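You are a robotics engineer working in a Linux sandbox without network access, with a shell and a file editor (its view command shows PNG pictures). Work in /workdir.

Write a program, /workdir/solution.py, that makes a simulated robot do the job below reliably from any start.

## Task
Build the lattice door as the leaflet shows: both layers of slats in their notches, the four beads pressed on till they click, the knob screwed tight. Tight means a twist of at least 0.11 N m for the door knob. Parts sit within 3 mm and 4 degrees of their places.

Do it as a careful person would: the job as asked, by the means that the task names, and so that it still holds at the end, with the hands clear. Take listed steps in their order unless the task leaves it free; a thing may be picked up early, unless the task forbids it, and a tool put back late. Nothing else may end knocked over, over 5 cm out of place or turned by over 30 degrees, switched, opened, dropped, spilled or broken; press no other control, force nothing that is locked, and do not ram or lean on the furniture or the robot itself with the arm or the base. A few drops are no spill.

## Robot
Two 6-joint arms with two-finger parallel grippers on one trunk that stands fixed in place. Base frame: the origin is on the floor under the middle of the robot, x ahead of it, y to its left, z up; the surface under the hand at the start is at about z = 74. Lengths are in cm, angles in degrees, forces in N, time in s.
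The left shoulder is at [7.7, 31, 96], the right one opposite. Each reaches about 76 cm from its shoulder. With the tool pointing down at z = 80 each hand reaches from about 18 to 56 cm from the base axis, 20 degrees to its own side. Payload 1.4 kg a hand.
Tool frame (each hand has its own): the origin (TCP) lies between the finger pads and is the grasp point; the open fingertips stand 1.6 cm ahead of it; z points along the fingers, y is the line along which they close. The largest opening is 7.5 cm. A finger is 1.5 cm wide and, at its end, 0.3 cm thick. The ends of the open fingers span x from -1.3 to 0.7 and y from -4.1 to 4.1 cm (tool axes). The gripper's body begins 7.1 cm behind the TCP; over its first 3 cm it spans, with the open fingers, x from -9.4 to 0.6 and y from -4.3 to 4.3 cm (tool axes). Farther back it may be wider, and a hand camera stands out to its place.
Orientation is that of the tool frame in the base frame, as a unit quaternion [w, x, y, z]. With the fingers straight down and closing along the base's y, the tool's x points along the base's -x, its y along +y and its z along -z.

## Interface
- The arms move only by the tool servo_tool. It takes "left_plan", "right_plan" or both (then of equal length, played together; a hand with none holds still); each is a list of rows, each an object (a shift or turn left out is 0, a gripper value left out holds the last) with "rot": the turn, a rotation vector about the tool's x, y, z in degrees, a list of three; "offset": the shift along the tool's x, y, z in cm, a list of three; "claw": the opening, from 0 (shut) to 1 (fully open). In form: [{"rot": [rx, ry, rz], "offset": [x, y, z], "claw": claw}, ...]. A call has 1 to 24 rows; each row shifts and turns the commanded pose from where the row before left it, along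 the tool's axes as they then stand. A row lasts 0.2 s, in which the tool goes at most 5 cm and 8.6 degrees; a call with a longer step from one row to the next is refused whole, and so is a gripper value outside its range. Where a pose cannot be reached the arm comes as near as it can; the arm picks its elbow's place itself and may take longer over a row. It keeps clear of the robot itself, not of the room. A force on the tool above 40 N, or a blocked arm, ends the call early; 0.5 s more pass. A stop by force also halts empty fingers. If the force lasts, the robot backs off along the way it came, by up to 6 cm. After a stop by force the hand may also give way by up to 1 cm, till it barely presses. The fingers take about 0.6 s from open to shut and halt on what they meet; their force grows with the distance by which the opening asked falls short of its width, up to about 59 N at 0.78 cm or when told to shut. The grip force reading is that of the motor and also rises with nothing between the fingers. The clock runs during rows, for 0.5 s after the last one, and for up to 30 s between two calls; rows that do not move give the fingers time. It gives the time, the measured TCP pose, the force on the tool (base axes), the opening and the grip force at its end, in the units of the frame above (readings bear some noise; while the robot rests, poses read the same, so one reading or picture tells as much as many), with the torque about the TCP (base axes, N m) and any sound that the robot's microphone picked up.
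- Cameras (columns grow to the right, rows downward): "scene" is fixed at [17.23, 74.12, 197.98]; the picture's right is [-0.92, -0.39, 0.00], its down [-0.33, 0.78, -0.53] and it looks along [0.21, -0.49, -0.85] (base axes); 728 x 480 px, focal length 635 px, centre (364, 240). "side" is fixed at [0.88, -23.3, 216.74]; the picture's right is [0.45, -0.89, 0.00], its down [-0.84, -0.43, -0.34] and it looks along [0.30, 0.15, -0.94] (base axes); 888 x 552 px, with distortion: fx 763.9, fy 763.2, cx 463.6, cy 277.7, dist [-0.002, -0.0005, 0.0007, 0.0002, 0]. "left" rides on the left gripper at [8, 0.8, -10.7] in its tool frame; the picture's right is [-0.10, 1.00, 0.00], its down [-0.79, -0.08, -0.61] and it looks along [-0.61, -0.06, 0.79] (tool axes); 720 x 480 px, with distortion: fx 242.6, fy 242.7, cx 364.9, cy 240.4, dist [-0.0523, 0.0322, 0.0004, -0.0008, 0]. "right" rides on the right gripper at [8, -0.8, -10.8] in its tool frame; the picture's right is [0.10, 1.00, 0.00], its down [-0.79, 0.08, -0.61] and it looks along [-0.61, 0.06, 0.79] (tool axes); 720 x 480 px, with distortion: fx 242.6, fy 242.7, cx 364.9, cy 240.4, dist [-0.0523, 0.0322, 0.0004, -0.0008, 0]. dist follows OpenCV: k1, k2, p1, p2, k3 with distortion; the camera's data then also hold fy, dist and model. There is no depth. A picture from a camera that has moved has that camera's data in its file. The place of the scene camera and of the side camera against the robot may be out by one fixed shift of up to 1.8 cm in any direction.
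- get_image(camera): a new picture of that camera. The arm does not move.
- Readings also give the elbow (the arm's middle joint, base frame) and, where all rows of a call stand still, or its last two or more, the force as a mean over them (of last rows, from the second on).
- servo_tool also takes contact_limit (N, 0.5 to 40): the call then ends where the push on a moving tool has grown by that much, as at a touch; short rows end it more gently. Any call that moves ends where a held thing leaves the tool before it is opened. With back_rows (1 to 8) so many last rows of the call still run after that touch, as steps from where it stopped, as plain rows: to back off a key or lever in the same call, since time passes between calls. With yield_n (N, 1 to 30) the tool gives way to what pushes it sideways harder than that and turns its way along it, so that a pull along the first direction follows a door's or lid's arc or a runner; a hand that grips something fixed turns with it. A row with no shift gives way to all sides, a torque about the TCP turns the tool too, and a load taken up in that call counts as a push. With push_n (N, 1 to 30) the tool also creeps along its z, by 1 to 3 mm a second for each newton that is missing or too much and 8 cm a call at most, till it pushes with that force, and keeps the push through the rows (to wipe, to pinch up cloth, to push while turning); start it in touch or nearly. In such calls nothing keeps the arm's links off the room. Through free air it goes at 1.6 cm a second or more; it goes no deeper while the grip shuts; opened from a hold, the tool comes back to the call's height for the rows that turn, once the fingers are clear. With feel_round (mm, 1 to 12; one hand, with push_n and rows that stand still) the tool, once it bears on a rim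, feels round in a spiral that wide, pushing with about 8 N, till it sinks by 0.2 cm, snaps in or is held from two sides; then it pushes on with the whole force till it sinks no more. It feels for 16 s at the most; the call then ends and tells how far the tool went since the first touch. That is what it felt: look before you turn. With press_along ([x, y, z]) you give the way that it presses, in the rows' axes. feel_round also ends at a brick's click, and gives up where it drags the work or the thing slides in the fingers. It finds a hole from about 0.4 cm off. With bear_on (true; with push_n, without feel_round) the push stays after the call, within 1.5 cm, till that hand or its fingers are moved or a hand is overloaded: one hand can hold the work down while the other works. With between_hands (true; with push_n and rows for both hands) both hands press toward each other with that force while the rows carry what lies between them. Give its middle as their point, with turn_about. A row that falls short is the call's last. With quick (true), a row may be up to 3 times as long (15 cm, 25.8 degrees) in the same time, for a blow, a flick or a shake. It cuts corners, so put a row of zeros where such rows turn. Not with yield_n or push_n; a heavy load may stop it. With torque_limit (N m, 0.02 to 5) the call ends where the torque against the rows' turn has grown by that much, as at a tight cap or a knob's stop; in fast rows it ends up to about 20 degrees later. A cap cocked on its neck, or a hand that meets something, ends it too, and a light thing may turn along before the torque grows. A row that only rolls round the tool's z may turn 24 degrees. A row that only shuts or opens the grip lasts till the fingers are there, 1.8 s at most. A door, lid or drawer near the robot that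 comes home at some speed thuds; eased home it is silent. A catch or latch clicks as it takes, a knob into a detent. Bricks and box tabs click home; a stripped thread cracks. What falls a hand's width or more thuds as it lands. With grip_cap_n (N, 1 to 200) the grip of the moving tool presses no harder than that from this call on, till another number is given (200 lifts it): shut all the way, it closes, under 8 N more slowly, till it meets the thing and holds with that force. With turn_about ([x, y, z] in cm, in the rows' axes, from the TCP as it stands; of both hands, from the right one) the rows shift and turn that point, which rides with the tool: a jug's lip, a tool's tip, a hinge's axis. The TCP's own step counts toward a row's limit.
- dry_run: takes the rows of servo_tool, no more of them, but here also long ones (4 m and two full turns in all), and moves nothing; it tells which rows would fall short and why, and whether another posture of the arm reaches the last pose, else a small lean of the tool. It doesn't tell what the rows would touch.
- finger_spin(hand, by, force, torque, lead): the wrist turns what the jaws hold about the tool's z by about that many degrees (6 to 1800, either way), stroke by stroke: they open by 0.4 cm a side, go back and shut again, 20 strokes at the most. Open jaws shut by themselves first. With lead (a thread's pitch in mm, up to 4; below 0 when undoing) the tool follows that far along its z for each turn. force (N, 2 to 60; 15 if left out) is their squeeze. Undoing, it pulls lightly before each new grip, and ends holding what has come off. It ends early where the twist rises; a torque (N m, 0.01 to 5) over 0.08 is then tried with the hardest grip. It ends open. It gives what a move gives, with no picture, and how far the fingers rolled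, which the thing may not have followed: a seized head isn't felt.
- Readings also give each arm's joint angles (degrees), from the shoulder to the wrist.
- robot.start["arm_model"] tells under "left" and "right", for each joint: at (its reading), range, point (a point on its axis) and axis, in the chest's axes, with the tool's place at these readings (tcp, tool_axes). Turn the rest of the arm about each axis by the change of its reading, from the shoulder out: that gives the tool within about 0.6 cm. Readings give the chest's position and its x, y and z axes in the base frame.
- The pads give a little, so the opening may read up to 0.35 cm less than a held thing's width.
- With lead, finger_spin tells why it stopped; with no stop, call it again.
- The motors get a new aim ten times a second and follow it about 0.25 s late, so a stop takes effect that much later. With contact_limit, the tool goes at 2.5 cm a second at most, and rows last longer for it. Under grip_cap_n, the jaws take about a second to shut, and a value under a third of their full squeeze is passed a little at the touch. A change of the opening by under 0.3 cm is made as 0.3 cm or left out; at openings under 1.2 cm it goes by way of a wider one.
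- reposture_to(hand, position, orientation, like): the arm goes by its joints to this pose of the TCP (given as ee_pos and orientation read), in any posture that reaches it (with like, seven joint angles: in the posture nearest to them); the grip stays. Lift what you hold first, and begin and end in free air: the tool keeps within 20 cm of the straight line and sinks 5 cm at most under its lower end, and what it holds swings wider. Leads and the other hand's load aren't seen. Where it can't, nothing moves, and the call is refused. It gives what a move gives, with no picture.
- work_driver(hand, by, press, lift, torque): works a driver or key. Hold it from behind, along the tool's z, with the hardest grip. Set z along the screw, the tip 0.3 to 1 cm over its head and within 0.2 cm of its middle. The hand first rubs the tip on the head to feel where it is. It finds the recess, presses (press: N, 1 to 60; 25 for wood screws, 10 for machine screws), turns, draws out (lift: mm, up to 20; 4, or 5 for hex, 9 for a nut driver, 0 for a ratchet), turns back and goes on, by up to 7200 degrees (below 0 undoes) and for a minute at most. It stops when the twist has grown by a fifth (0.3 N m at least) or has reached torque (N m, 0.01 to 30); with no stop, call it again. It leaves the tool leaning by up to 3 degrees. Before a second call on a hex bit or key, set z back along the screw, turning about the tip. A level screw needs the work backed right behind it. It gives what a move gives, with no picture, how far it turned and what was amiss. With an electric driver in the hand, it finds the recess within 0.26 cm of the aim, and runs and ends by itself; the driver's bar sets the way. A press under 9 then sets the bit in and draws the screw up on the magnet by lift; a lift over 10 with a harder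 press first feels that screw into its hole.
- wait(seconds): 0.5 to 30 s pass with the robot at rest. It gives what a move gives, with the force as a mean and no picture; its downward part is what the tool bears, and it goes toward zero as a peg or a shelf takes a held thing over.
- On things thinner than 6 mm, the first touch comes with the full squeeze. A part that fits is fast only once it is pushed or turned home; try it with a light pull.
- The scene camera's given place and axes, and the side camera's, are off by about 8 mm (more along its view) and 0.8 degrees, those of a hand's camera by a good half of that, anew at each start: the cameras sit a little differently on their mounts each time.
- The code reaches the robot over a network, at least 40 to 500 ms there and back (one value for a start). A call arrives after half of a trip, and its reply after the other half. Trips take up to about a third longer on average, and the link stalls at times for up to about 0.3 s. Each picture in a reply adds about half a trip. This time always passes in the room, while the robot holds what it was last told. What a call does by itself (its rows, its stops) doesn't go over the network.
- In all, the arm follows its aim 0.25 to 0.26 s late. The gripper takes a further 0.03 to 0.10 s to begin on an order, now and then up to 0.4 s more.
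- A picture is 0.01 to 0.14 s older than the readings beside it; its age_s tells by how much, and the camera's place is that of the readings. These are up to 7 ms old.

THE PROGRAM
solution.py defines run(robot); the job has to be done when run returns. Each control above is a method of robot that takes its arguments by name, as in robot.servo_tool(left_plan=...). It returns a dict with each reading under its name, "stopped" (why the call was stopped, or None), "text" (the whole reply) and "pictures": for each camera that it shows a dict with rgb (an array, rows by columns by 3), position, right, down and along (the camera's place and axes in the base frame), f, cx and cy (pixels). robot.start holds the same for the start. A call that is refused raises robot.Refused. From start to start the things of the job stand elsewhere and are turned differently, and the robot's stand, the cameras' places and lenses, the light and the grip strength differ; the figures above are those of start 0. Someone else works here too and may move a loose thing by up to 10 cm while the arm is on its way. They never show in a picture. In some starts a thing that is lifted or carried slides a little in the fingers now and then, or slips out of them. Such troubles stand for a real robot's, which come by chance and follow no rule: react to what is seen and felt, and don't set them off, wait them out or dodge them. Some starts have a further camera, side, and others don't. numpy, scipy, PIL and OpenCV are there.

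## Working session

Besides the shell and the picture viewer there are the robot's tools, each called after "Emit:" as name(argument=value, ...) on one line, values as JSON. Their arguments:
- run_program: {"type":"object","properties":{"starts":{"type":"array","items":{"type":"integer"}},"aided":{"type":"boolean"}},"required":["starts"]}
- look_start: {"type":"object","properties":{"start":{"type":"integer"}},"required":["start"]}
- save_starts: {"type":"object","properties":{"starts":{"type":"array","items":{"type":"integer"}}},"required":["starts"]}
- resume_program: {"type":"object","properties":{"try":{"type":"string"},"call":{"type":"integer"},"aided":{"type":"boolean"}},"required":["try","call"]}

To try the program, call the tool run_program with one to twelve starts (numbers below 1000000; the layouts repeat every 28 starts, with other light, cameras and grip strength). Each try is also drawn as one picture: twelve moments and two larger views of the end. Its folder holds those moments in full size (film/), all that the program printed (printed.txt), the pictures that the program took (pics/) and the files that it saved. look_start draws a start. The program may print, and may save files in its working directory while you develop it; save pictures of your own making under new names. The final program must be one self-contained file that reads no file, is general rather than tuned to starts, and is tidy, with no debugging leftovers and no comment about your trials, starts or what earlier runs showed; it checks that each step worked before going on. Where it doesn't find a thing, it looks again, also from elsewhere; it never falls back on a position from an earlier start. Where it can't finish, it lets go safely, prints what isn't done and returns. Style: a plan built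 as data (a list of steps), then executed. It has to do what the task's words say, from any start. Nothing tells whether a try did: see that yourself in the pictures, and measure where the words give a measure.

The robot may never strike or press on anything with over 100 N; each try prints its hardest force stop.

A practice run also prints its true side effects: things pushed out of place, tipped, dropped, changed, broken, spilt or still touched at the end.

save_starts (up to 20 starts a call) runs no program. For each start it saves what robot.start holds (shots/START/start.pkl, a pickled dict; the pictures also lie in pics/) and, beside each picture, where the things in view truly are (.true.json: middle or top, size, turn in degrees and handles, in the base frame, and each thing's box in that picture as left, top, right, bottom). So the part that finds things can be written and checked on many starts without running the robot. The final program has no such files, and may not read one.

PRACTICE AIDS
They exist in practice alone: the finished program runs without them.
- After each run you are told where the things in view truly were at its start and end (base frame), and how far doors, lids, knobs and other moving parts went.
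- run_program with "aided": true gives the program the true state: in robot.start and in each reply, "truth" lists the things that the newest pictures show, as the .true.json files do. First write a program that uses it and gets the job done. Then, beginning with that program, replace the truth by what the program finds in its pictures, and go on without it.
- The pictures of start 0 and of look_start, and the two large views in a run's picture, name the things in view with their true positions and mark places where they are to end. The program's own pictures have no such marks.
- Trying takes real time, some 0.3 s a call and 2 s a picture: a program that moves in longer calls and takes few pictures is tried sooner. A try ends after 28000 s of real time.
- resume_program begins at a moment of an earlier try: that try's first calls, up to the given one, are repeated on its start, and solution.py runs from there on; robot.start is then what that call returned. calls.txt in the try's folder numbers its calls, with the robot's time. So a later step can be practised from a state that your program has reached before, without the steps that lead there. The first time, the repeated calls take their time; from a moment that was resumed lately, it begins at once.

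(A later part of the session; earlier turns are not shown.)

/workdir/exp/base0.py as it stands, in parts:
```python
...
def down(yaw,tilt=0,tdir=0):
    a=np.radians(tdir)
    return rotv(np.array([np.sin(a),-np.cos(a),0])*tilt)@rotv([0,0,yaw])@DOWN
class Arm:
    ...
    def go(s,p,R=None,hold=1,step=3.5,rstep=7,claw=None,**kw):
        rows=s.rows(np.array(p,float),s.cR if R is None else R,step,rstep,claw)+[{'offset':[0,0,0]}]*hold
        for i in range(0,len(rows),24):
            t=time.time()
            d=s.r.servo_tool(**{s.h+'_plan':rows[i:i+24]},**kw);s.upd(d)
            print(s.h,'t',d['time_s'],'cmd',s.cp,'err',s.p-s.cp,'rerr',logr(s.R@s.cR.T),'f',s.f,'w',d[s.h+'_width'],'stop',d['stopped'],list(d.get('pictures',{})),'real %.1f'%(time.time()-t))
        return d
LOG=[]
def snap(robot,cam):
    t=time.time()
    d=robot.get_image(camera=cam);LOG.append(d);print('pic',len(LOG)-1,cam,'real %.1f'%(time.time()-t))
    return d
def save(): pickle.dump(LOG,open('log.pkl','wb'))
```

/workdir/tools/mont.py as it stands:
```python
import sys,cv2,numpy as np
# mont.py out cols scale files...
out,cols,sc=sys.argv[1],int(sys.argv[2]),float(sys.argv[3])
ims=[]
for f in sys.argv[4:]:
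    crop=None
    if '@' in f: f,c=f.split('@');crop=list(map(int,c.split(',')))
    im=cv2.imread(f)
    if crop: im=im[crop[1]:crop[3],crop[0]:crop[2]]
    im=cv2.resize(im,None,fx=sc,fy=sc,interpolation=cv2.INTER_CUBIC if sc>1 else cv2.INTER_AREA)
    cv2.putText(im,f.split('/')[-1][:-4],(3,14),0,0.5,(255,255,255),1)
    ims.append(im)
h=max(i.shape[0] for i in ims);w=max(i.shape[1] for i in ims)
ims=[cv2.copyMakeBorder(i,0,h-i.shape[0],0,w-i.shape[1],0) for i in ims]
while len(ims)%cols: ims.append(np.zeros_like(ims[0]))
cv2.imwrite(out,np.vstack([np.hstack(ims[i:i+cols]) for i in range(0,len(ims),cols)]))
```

View /workdir/v/a.png

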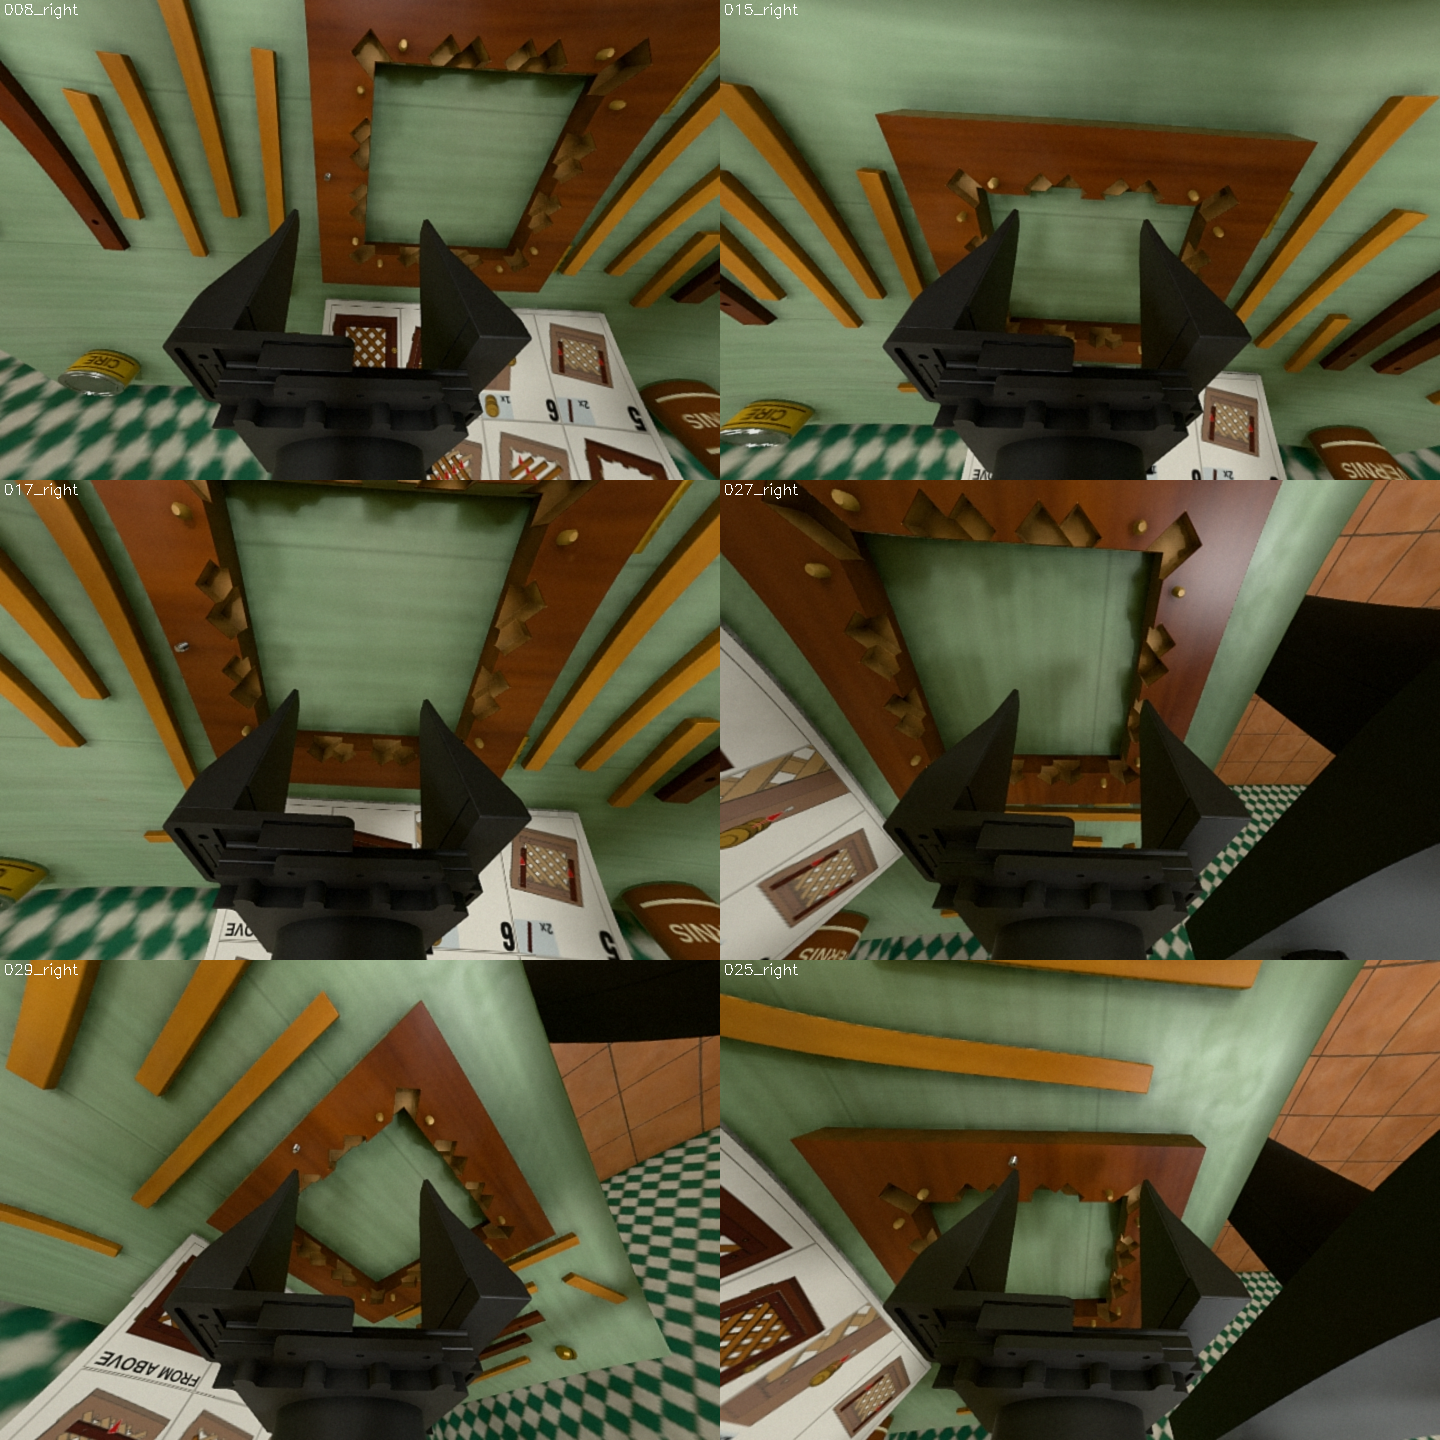

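```bash
cd /workdir; P=runs/004_start10/pics; python3 tools/mont.py v/a.png 1 4 $P/008_right.png@290,10,690,310;  python3 tools/mont.py v/b.png 1 3.5 $P/027_right.png@50,0,530,130 $P/017_right.png@140,0,620,250
```

```text
(no output)
```

View /workdir/v/a.png

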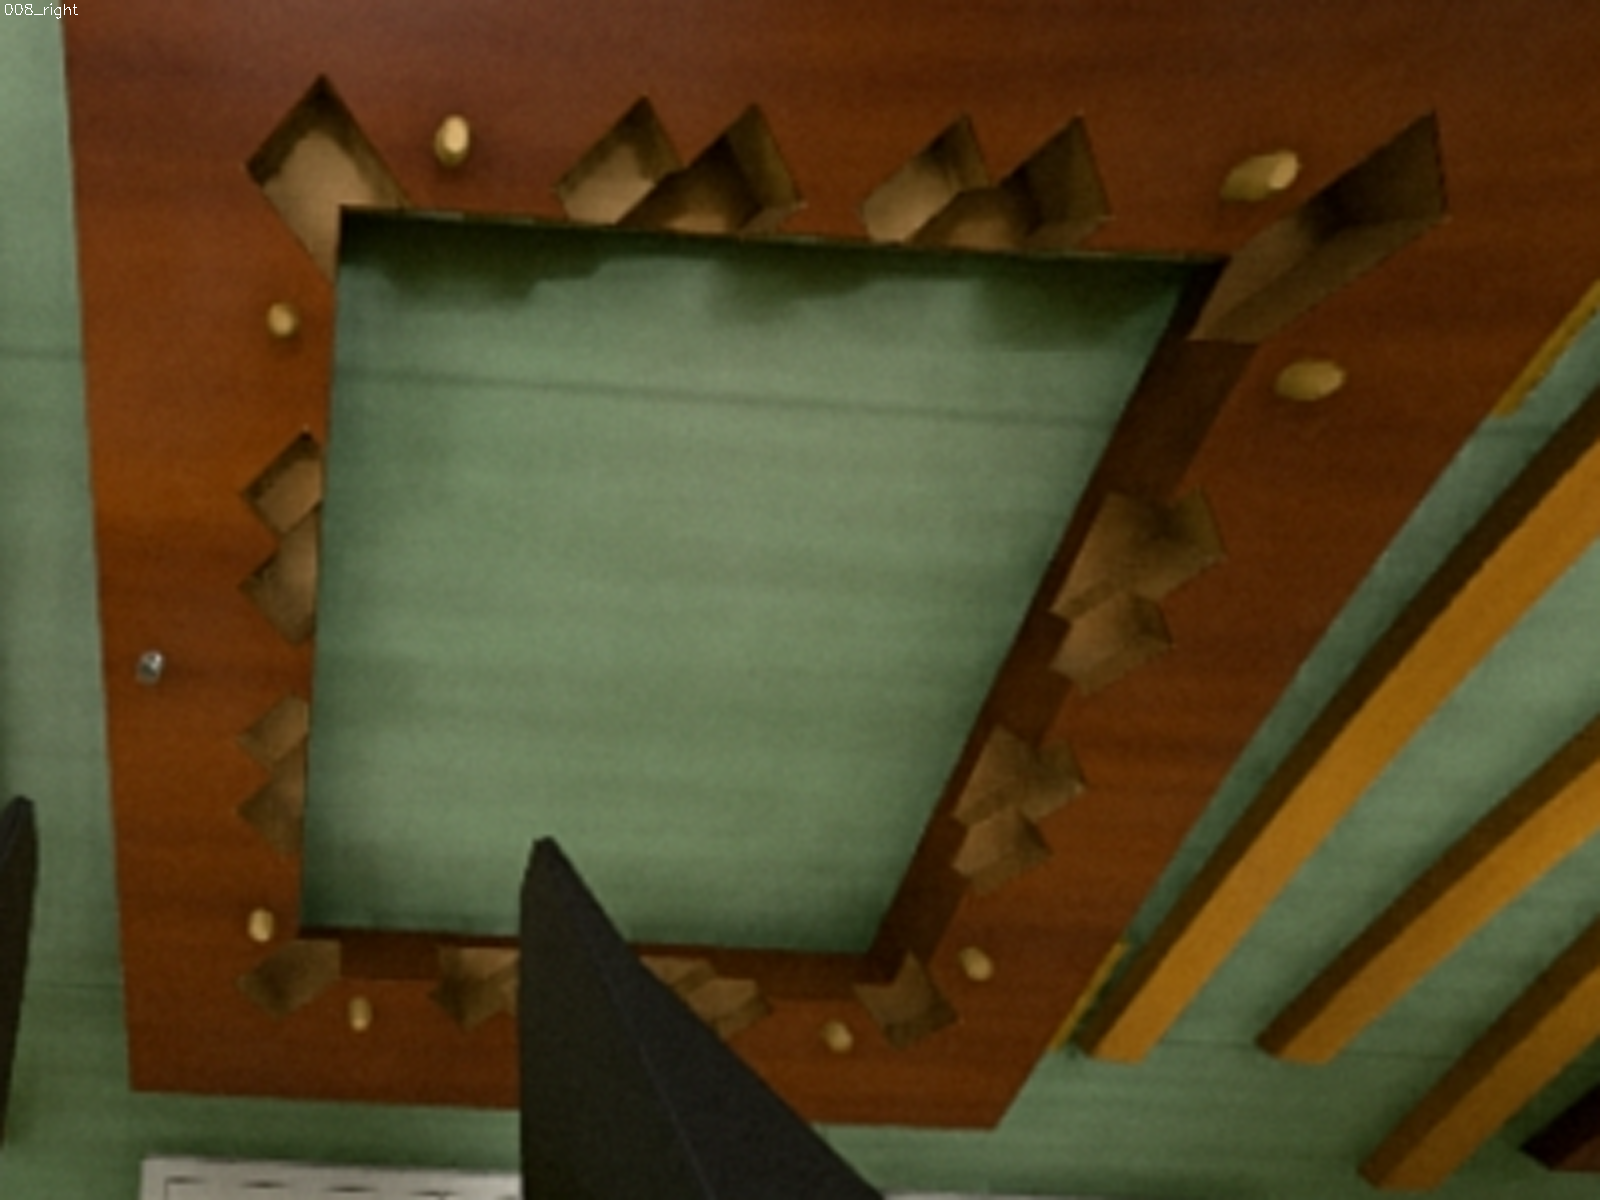

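View /workdir/v/b.png

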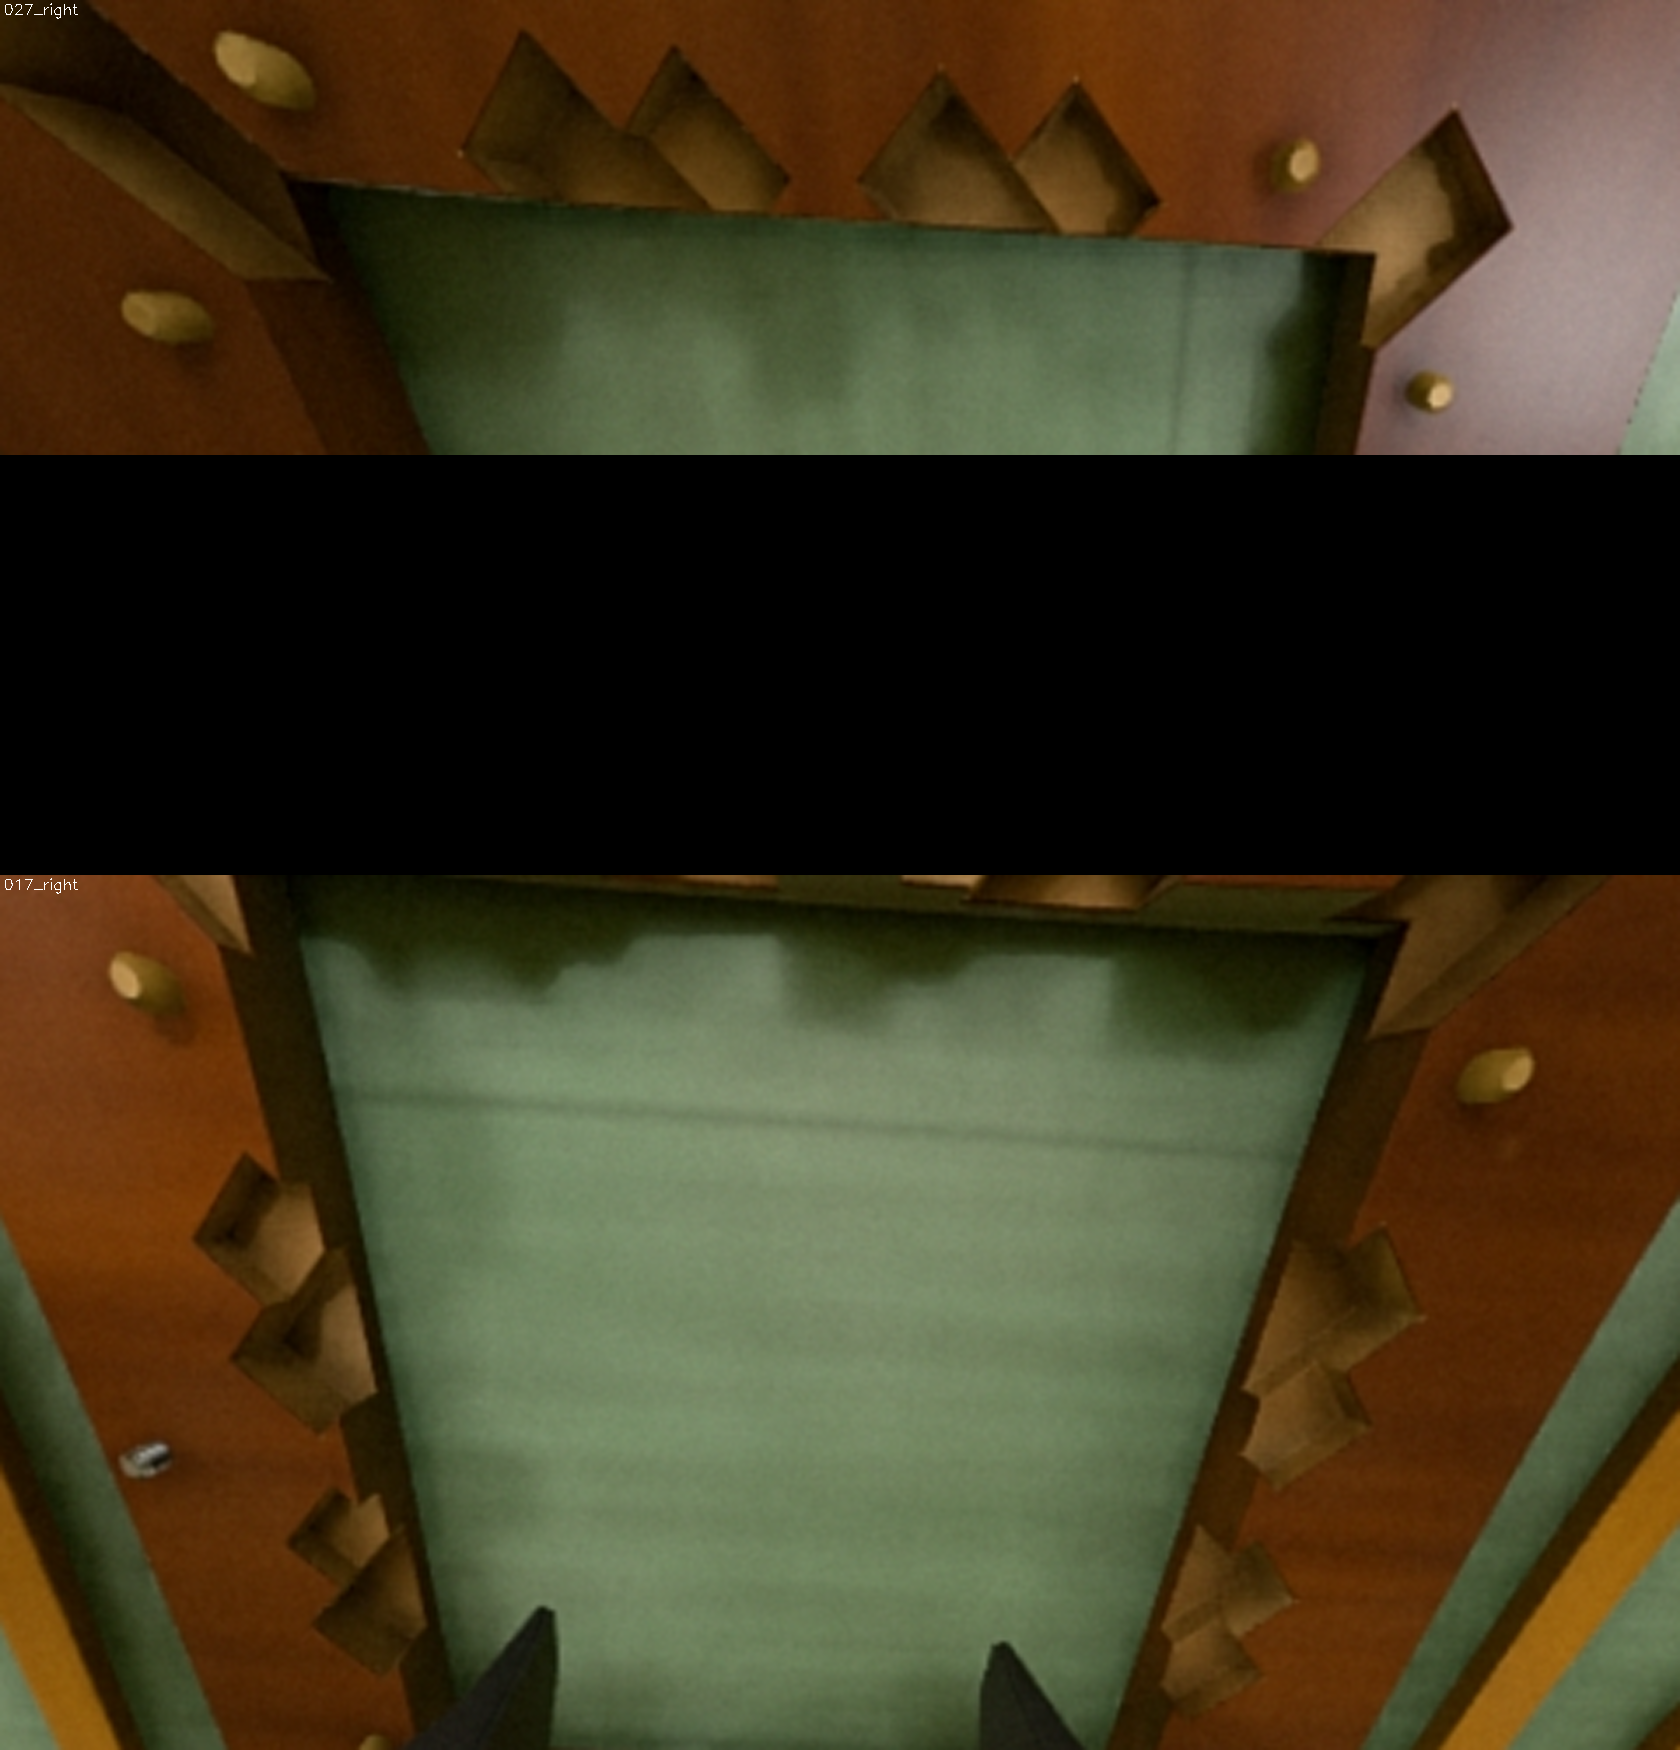

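```bash
cd /workdir; cat > tools/g.py <<'E'
import numpy as np,cv2,pickle,json
from scipy.spatial.transform import Rotation as Rot
from scipy.optimize import least_squares
from scipy.ndimage import map_coordinates
np.set_printoptions(precision=2,suppress=True,linewidth=200)
def rotv(v): return Rot.from_rotvec(np.radians(v)).as_matrix()
def logr(R): return np.degrees(Rot.from_matrix(R).as_rotvec())
def quat(q): return Rot.from_quat([q[1],q[2],q[3],q[0]]).as_matrix()
def T(R=np.eye(3),p=(0,0,0)):
    M=np.eye(4);M[:3,:3]=R;M[:3,3]=p;return M
inv=np.linalg.inv
def ap(M,P): return np.asarray(P,float)@M[:3,:3].T+M[:3,3]
def campose(p):
    R=np.array([p['right'],p['down'],p['along']]).T;u,_,v=np.linalg.svd(R)
    return T(u@v,p['position'])
def proj(p,Pc):
    x=Pc[...,0]/Pc[...,2];y=Pc[...,1]/Pc[...,2]
    k1,k2,p1,p2,k3=p.get('dist',[0]*5);r=x*x+y*y;g=1+r*(k1+r*(k2+r*k3))
    return np.stack([p['f']*(x*g+2*p1*x*y+p2*(r+2*x*x))+p['cx'],p.get('fy',p['f'])*(y*g+p1*(r+2*y*y)+2*p2*x*y)+p['cy']],-1)
def d6(x): return T(rotv(x[3:6]),x[:3])
def rectify(p,M,z,ext=15,s=40,c=(0,0)):
    g=np.arange(-ext,ext,1/s);X,Y=np.meshgrid(g+c[0],-g+c[1])
    Pc=ap(M,np.stack([X,Y,X*0+z],-1));uv=proj(p,Pc).astype(np.float32);uv[Pc[...,2]<1]=-9
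    return cv2.remap(p['rgb'][...,::-1],uv[...,0],uv[...,1],cv2.INTER_CUBIC)
E
cat > tools/f1.py <<'E'
from g import *
L=pickle.load(open('runs/004_start10/log.pkl','rb'))
print(L[2].keys())
p=L[2]['pictures']['right']
# frame coords: x to hinges (base +y), y = base -x
H=2.6
pts={(-14,-14):(132,1090),(14,-14):(995,1128)}
obj=[[-14,-14,H],[14,-14,H],[-9,-9,0],[9,-9,0],[9,9,0],[-9,9,0]]
img=np.array([(132,1090),(995,1128),(302,925),(872,950),(1190,262),(345,218)],float)/4+[290,10]-0.375
F=T(rotv([0,0,90]),[42,-3.45,74])
M0=inv(campose(p))@F
r=least_squares(lambda x:(proj(p,ap(M0@d6(x),np.array(obj)*[1,1,1]))-img).ravel(),np.zeros(6))
print(r.x,r.fun)
M=M0@d6(r.x)
cv2.imwrite('v/a.png',rectify(p,M,H))
E
PYTHONPATH=tools python3 tools/f1.py
```

```text
Traceback (most recent call last):
  File "/workdir/tools/f1.py", line 1, in <module>
    from g import *
  File "/workdir/tools/g.py", line 1, in <module>
    import numpy as np,cv2,pickle,json
ModuleNotFoundError: No module named 'cv2'
```

View /workdir/v/a.png

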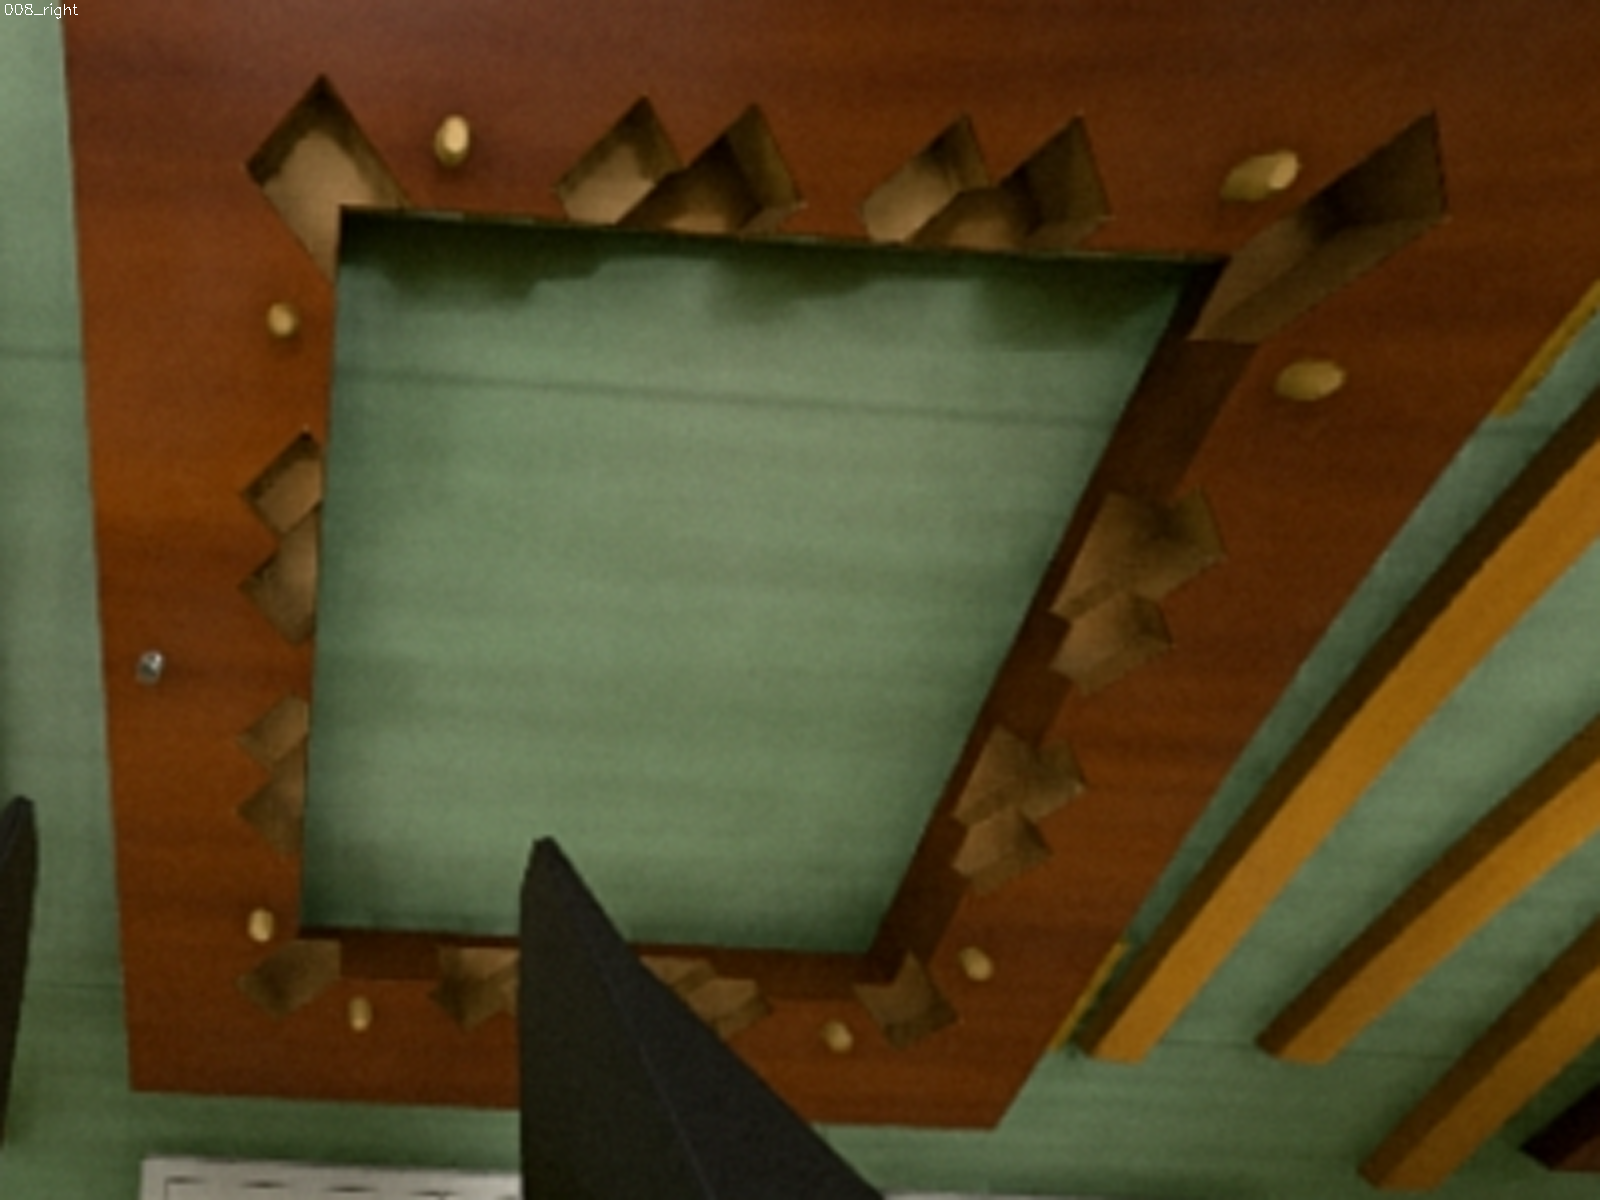

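```bash
cd /workdir; echo $PYTHONPATH; python3 tools/f1.py
```

```text
dict_keys(['stopped', 'text', 'taken', 'truth', 'pictures'])
[ 1.08 -0.36  0.1  -3.53 -1.36  2.85] [ 0.98  0.42  0.3   0.29  0.11 -0.5  -1.    0.27  0.05  0.14 -0.32 -0.45]
```

View /workdir/v/a.png

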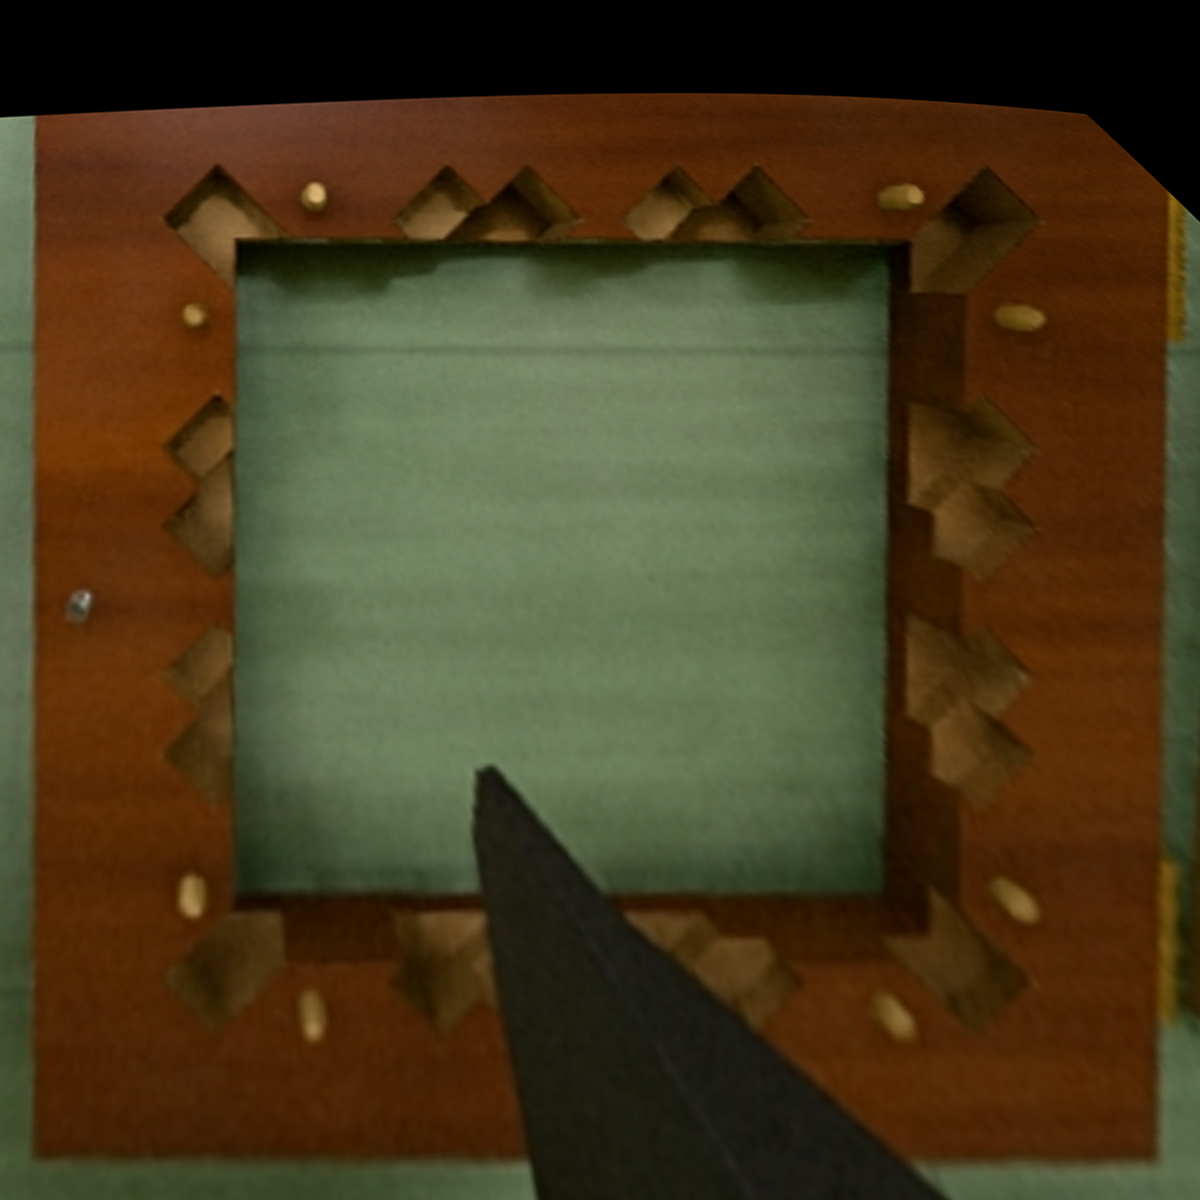

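```bash
cd /workdir; cat > exp/kin.py <<'E'
SH={'left':np.array([6.,30,96]),'right':np.array([6.,-30,96])}
LO=np.array([-148,-88,2,-88,2,-118.]);HI=np.array([173,118,175,88,178,118.])
def ik(h,p,R):
    s=1 if h=='right' else -1
    W=p-R@np.array([4.42,0,16.63])-SH[h]
    az=np.arctan2(W[1],W[0]);er=np.array([np.cos(az),np.sin(az),0]);en=np.array([-er[1],er[0],0])
    z=R[:,2];side=np.arcsin(np.clip(z@en,-1,1));pit=np.arctan2(z@er,z[2])%(2*np.pi)
    r=np.hypot(W[0],W[1])-2-7.4*np.sin(pit);hh=W[2]-7.4*np.cos(pit)
    d=np.hypot(r,hh);a,b=26.40,25.23
    c=(d*d-a*a-b*b)/(2*a*b)
    el=np.arccos(np.clip(c,-1,1));q2=np.arctan2(r,hh)-np.arctan2(b*np.sin(el),a+b*np.cos(el))
    q4=np.degrees(el)+13.78;q2=np.degrees(q2)
    ax6=np.cross(z,en);ax6/=np.linalg.norm(ax6)
    y0=np.cross(ax6,z)
    roll=np.degrees(np.arctan2(R[:,1]@ax6,R[:,1]@y0))
    return np.array([s*np.degrees(az),q2,q4,np.degrees(pit)-q2-q4,90-s*np.degrees(side),s*roll]),a+b-d
def okq(h,p,R,m=3):
    q,sl=ik(h,p,R);return sl>0.5 and (q>LO+m).all() and (q<HI-m).all()
E
cat > tools/k1.py <<'E'
from g import *
exec(open('exp/kin.py').read())
for s in range(3):
    d=pickle.load(open(f'shots/{s}/start.pkl','rb'))
    for h in('left','right'):
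        m=d['arm_model'][h]
        q=np.array(m['at'])+np.random.uniform(-25,25,7)*[1,1,0,1,1,1,1]
        M=np.eye(4)
        for a,pt,dq in zip(m['axis'],m['point'],q-m['at']):
            R=rotv(np.array(a)*dq);M=M@T(R,pt-R@pt)
        M=T(p=[0,0,96])@M@T(np.array(m['tool_axes']).T,m['tcp'])
        print(h,q[[0,1,3,4,5,6]],ik(h,M[:3,3],M[:3,:3]))
E
python3 tools/k1.py
```

```text
left [-26.72  18.93  76.03  69.98  81.73 -27.6 ] (array([-26.7 ,  18.97,  75.98,  69.98,  81.73, -27.59]), np.float64(7.417854629572524))
right [-0.21 19.54 84.82 55.62 86.98 28.1 ] (array([-0.22, 19.56, 84.81, 55.62, 86.99, 28.09]), np.float64(9.599122048802393))
left [  7.01  -8.37  91.72  80.04 111.29   0.06] (array([  7.  ,  -8.35,  91.72,  80.01, 111.29,   0.06]), np.float64(11.482325836436921))
right [-30.37  -2.61 109.58  82.5   80.2  -36.08] (array([-30.35,  -2.58, 109.57,  82.48,  80.2 , -36.05]), np.float64(17.000762804322825))
left [-42.73   7.38 118.65 103.63 109.13 -20.83] (array([-42.71,   7.4 , 118.69, 103.59, 109.1 , -20.81]), np.float64(20.15219269607336))
right [-36.53   5.91  99.27  84.91  74.58 -16.41] (array([-36.52,   5.93,  99.28,  84.89,  74.58, -16.41]), np.float64(13.708942336026716))
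```

```bash
cd /workdir; cat > exp/e2.py <<'E'
def pathok(a,p,R):
    rv=logr(a.cR.T@R)
    return all(okq(a.h,a.cp+(p-a.cp)*t,a.cR@rotv(rv*t)) for t in np.linspace(0.1,1,10))
def shot(robot,a,tag=''):
    d=snap(robot,a.h);d['read']={k:v for k,v in a.d.items() if k not in('truth','text')};d['h']=a.h;d['cmd']=(a.cp.copy(),a.cR.copy());d['tag']=tag
def run(robot):
    LOG.append(robot.start)
    rng=np.random.default_rng(1)
    A={h:Arm(robot,h) for h in('left','right')}
    TR=robot.start['truth']
    c=np.array([t for t in TR if t['name']=='door frame'][0]['centre'][:2])
    park={'left':([28,45,94],down(30)),'right':([28,-45,94],down(-30))}
    for h in A: A[h].go(*park[h])
    for h,a in A.items():
        n=0
        while n<26:
            p=np.array([*(c+rng.uniform([-12,-12],[6,12])),rng.uniform(82,93)])
            az=np.degrees(np.arctan2(*(p-SH[h])[1::-1]))
            R=down(az+rng.uniform(-100,100),rng.uniform(0,28),az+180+rng.uniform(-110,110))
            cam=p+R@[8,0,-10.7];v=R.T@(np.array([*c,76])-cam);v/=np.linalg.norm(v)
            if v@[-0.45,0,0.89]<0.85: continue
            if min((p+R@[-9.4,y,-7.1])[2] for y in(-4.3,4.3))<83 or cam[2]<86: continue
            if not pathok(a,p,R): continue
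            a.go(p,R,claw=1.0);shot(robot,a,'frame');n+=1
        for via in ([a.cp[0],a.cp[1],90],):
            az=np.degrees(np.arctan2(*(np.array(via)-SH[h])[1::-1]))
            a.go(via,down(az,10,az+180))
        a.go(*park[h])
    save()
E
cat exp/base0.py exp/kin.py exp/e2.py > solution.py; python3 -c "
exec(open('exp/base0.py').read());print(down(0,20,180)[:,2])"
```

```text
[-0.34  0.   -0.94]
```

```bash
cd /workdir; sed -i 's/az+180/az/g' exp/e2.py; cat exp/base0.py exp/kin.py exp/e2.py > solution.py
```

```text
(no output)
```

Emit:
run_program(starts=[15,27], aided=true)

```text
start 15: the program ran to its end; ended at 179 s after 113 calls; force stops 0; side effects: none; picture: runs/005_start15/film.png
truly, at the start (base frame, cm): door frame middle [34.3, 0.2, 75.8], turned -89.0 degrees; long slat middle [38.8, 17.6, 74.4], turned 1.0 degrees; medium slat middle [41.4, 24.3, 74.4], turned -1.0 degrees; medium slat middle [39.0, 28.5, 74.4], turned 0.0 degrees; short slat middle [22.9, 31.7, 74.4], turned 97.0 degrees; short slat middle [59.2, 32.2, 74.4], turned 173.0 degrees; long slat middle [30.2, -19.1, 74.4], turned -178.0 degrees; medium slat middle [36.4, -23.7, 74.4], turned 4.0 degrees; medium slat middle [34.1, -28.6, 74.4], turned -2.0 degrees; short slat middle [56.7, -50.8, 74.4], turned -27.0 degrees; short slat middle [52.4, -30.1, 74.4], turned 12.0 degrees; long bead middle [41.1, 39.2, 74.5], turned 177.0 degrees; short bead middle [33.3, 54.2, 74.5], turned 140.0 degrees; long bead middle [36.2, -38.3, 74.5], turned 0.0 degrees; short bead middle [43.4, -43.0, 74.5], turned -88.0 degrees; door knob middle [21.8, 43.4, 75.2], turned 179.0 degrees
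truly, at the end (base frame, cm): door frame middle [34.3, 0.2, 75.8], turned -89.0 degrees; long slat middle [38.8, 17.6, 74.4], turned 1.0 degrees; medium slat middle [41.4, 24.3, 74.4], turned -1.0 degrees; medium slat middle [39.0, 28.5, 74.4], turned 0.0 degrees; short slat middle [22.9, 31.7, 74.4], turned 97.0 degrees; short slat middle [59.2, 32.2, 74.4], turned 173.0 degrees; long slat middle [30.2, -19.1, 74.4], turned -178.0 degrees; medium slat middle [36.4, -23.7, 74.4], turned 4.0 degrees; medium slat middle [34.1, -28.6, 74.4], turned -2.0 degrees; short slat middle [56.7, -50.8, 74.4], turned -27.0 degrees; short slat middle [52.4, -30.1, 74.4], turned 12.0 degrees; long bead middle [41.1, 39.2, 74.5], turned 177.0 degrees; short bead middle [33.3, 54.2, 74.5], turned 140.0 degrees; long bead middle [36.2, -38.3, 74.5], turned 0.0 degrees; short bead middle [43.4, -43.0, 74.5], turned -88.0 degrees; door knob middle [21.8, 43.4, 75.2], turned 179.0 degrees
 err [ 0.   -0.01  0.03] rerr [ 0.3  -0.13  0.31] f [1.6 0.3 0.4] w 7.5 stop None [] real 3.3
pic 40 right real 1.7
right t 137.2 cmd [33.47 -5.8  86.39] err [0.49 0.33 0.28] rerr [  1.63   3.11 -13.59] f [ 1.1  1.2 -1.3] w 7.5 stop None [] real 4.5
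right t 138.3 cmd [33.47 -5.8  86.39] err [ 0.02  0.05 -0.04] rerr [-0.03  0.27 -0.3 ] f [ 1.4  1.3 -0.6] w 7.5 stop None [] real 0.9
pic 41 right real 1.5
right t 142.8 cmd [27.19  2.03 90.86] err [0.05 0.03 0.03] rerr [ 0.01 -0.08  0.28] f [-0.9  0.  -0.5] w 7.5 stop None [] real 3.4
pic 42 right real 1.7
right t 146.5 cmd [35.73 -8.76 90.87] err [-0.04  0.04 -0.19] rerr [ 0.05  0.5  -0.25] f [ 0.4  0.8 -0.6] w 7.5 stop None [] real 3.2
pic 43 right real 2.3
right t 148.7 cmd [25.84 -5.96 87.43] err [ 0.04 -0.21 -0.11] rerr [-0.01  0.24  0.15] f [1.  0.3 0.6] w 7.5 stop None [] real 1.8
pic 44 right real 0.9
right t 152.2 cmd [26.14  6.89 85.06] err [-0.02 -0.09  0.04] rerr [ 0.21  0.23 -0.3 ] f [ 0.9  0.1 -0.2] w 7.5 stop None [] real 3.1
pic 45 right real 2.1
right t 154.8 cmd [25.44 -0.16 86.14] err [ 0.12 -0.05 -0.02] rerr [ 0.15 -0.14  0.15] f [-0.4 -2.3  0.1] w 7.5 stop None [] real 2.0
pic 46 right real 1.0
right t 157.1 cmd [ 37.3  -10.56  91.1 ] err [ 0.03  0.06 -0.09] rerr [-0.1  -0.2  -0.37] f [2.2 0.8 1. ] w 7.5 stop None [] real 2.1
pic 47 right real 1.2
right t 159.0 cmd [25.19 -1.19 86.83] err [-0.21 -0.05  0.02] rerr [ 0.4  -0.09  0.11] f [-0.4 -0.2 -0.3] w 7.5 stop None [] real 1.4
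pic 48 right real 1.1
right t 161.3 cmd [25.97 -3.32 87.98] err [-0.07 -0.03  0.08] rerr [0.39 0.05 0.32] f [-1. -1.  0.] w 7.5 stop None [] real 2.1
pic 49 right real 1.6
right t 163.4 cmd [25.85 -0.35 86.24] err [-0.05 -0.01  0.27] rerr [ 0.52  0.06 -0.34] f [0.5 0.5 1.2] w 7.5 stop None [] real 1.6
pic 50 right real 0.9
right t 166.5 cmd [30.88  3.55 86.22] err [-0.04  0.02 -0.05] rerr [-0.24  0.01 -0.17] f [ 0.1  1.7 -0.3] w 7.5 stop None [] real 2.5
pic 51 right real 1.1
right t 171.9 cmd [33.93 -5.11 89.83] err [-0.03  0.09 -0.13] rerr [-0.2   0.27  0.2 ] f [3.9 1.8 1.7] w 7.5 stop None [] real 4.7
right t 172.7 cmd [33.93 -5.11 89.83] err [ 0.03  0.03 -0.13] rerr [-0.19  0.28  0.09] f [1.5 1.8 0.5] w 7.5 stop None [] real 0.8
pic 52 right real 1.2
right t 175.3 cmd [33.93 -5.11 90.  ] err [-0.   -0.07 -0.14] rerr [ 0.02  0.32 -0.2 ] f [-0.2  0.7  0.8] w 7.5 stop None [] real 2.3
right t 178.7 cmd [ 28. -45.  94.] err [-0.03 -0.05  0.13] rerr [ 0.22 -0.06 -0.27] f [-5.3  4.4 -2. ] w 7.5 stop None [] real 3.1

start 27: the program ran to its end; ended at 183 s after 113 calls; force stops 0; side effects: none; picture: runs/005_start27/film.png
truly, at the start (base frame, cm): door frame middle [36.2, -3.2, 75.8], turned -180.0 degrees; long slat middle [47.7, 14.6, 74.4], turned -1.0 degrees; medium slat middle [41.0, 19.0, 74.4], turned 0.0 degrees; medium slat middle [24.3, 34.7, 74.4], turned -95.0 degrees; short slat middle [47.5, 49.3, 74.4], turned 62.0 degrees; short slat middle [42.1, 26.3, 74.4], turned 161.0 degrees; long slat middle [40.6, -24.6, 74.4], turned 1.0 degrees; medium slat middle [43.8, -28.9, 74.4], turned 2.0 degrees; medium slat middle [45.1, -33.5, 74.4], turned -3.0 degrees; short slat middle [35.5, -42.6, 74.4], turned -139.0 degrees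; short slat middle [48.2, -57.5, 74.4], turned -149.0 degrees; long bead middle [50.3, 34.1, 74.5], turned -179.0 degrees; short bead middle [48.0, 38.2, 74.5], turned -90.0 degrees; long bead middle [62.7, -27.0, 74.5], turned 93.0 degrees; short bead middle [54.1, -44.5, 74.5], turned -71.0 degrees; door knob middle [29.8, 26.1, 75.2], turned -42.0 degrees
truly, at the end (base frame, cm): door frame middle [36.2, -3.2, 75.8], turned -180.0 degrees; long slat middle [47.7, 14.6, 74.4], turned -1.0 degrees; medium slat middle [41.0, 19.0, 74.4], turned 0.0 degrees; medium slat middle [24.3, 34.7, 74.4], turned -95.0 degrees; short slat middle [47.5, 49.3, 74.4], turned 62.0 degrees; short slat middle [42.1, 26.3, 74.4], turned 161.0 degrees; long slat middle [40.6, -24.6, 74.4], turned 1.0 degrees; medium slat middle [43.8, -28.9, 74.4], turned 2.0 degrees; medium slat middle [45.1, -33.5, 74.4], turned -3.0 degrees; short slat middle [35.5, -42.6, 74.4], turned -139.0 degrees; short slat middle [48.2, -57.5, 74.4], turned -149.0 degrees; long bead middle [50.3, 34.1, 74.5], turned -179.0 degrees; short bead middle [48.0, 38.2, 74.5], turned -90.0 degrees; long bead middle [62.7, -27.0, 74.5], turned 93.0 degrees; short bead middle [54.1, -44.5, 74.5], turned -71.0 degrees; door knob middle [29.8, 26.1, 75.2], turned -42.0 degrees
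] f [5.2 5.1 0.1] w 7.49 stop None [] real 3.2
pic 39 right real 1.8
right t 140.0 cmd [27.74 -9.36 87.43] err [-0.06 -0.16 -0.04] rerr [-0.37  0.27  0.16] f [0.9 0.9 0.3] w 7.49 stop None [] real 1.8
pic 40 right real 0.9
right t 143.7 cmd [28.04  3.49 85.06] err [ 0.1  -0.15  0.15] rerr [-0.16  0.12 -0.38] f [-0.4 -3.2  0.6] w 7.49 stop None [] real 3.1
pic 41 right real 1.0
right t 146.7 cmd [27.34 -3.56 86.14] err [0.16 0.07 0.1 ] rerr [-0.46 -0.46  0.36] f [-0.5 -1.1  0.1] w 7.49 stop None [] real 2.6
pic 42 right real 1.2
right t 148.6 cmd [ 39.2  -13.96  91.1 ] err [-0.01 -0.11 -0.23] rerr [-0.78  0.25 -0.03] f [-0.5  0.1 -0.5] w 7.49 stop None [] real 1.9
pic 43 right real 1.0
right t 150.6 cmd [27.09 -4.59 86.83] err [ 0.13 -0.1   0.23] rerr [ 0.18 -0.02  0.17] f [-0.1  0.2  0.3] w 7.49 stop None [] real 1.7
pic 44 right real 1.2
right t 152.9 cmd [27.87 -6.72 87.98] err [-0.05 -0.07  0.11] rerr [-0.36  0.08  0.1 ] f [-2. -3.  0.] w 7.49 stop None [] real 2.1
pic 45 right real 1.2
right t 155.2 cmd [27.75 -3.75 86.24] err [0.05 0.01 0.16] rerr [-0.18 -0.19 -0.18] f [-1.1 -2.   1.2] w 7.49 stop None [] real 2.2
pic 46 right real 1.3
right t 158.3 cmd [32.78  0.15 86.22] err [-0.06 -0.11 -0.12] rerr [-0.61  0.09  0.18] f [-1.3 -2.4 -0.3] w 7.49 stop None [] real 2.6
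pic 47 right real 1.3
right t 164.0 cmd [35.83 -8.51 89.83] err [ 0.07  0.01 -0.04] rerr [-0.55  0.05  0.17] f [ 5.4  4.1 -0.6] w 7.49 stop None [] real 4.8
right t 164.8 cmd [35.83 -8.51 89.83] err [ 0.07  0.03 -0.02] rerr [-0.46 -0.08  0.17] f [ 1.6  1.8 -0.4] w 7.49 stop None [] real 1.0
pic 48 right real 1.3
right t 166.5 cmd [31.42 -6.78 92.72] err [-0.11 -0.02  0.14] rerr [-0.25 -0.04 -0.05] f [-1.5 -1.6 -0.2] w 7.49 stop None [] real 1.5
pic 49 right real 1.0
right t 170.8 cmd [ 25.85 -10.16  92.91] err [ 0.02  0.03 -0.02] rerr [-0.42  0.02 -0.24] f [ 0.6  2.7 -1. ] w 7.49 stop None [] real 3.2
pic 50 right real 1.2
right t 172.8 cmd [36.47 -4.64 86.58] err [ 0.13 -0.08  0.11] rerr [-0.49 -0.23 -0.16] f [3.  3.3 0.3] w 7.49 stop None [] real 1.7
pic 51 right real 1.6
right t 176.7 cmd [28.89 -5.81 87.87] err [-0.02  0.04  0.  ] rerr [-0.55 -0.18  0.2 ] f [-0.2  0.9  0. ] w 7.49 stop None [] real 3.0
pic 52 right real 0.9
right t 179.6 cmd [28.89 -5.81 90.  ] err [ 0.11 -0.15 -0.08] rerr [-0.46 -0.18 -0.28] f [-0.3 -1.2  0. ] w 7.49 stop None [] real 2.1
right t 182.8 cmd [ 28. -45.  94.] err [0.13 0.06 0.26] rerr [-0.56 -0.32  0.34] f [-1.4  0.7  0.2] w 7.49 stop None [] real 2.5
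```

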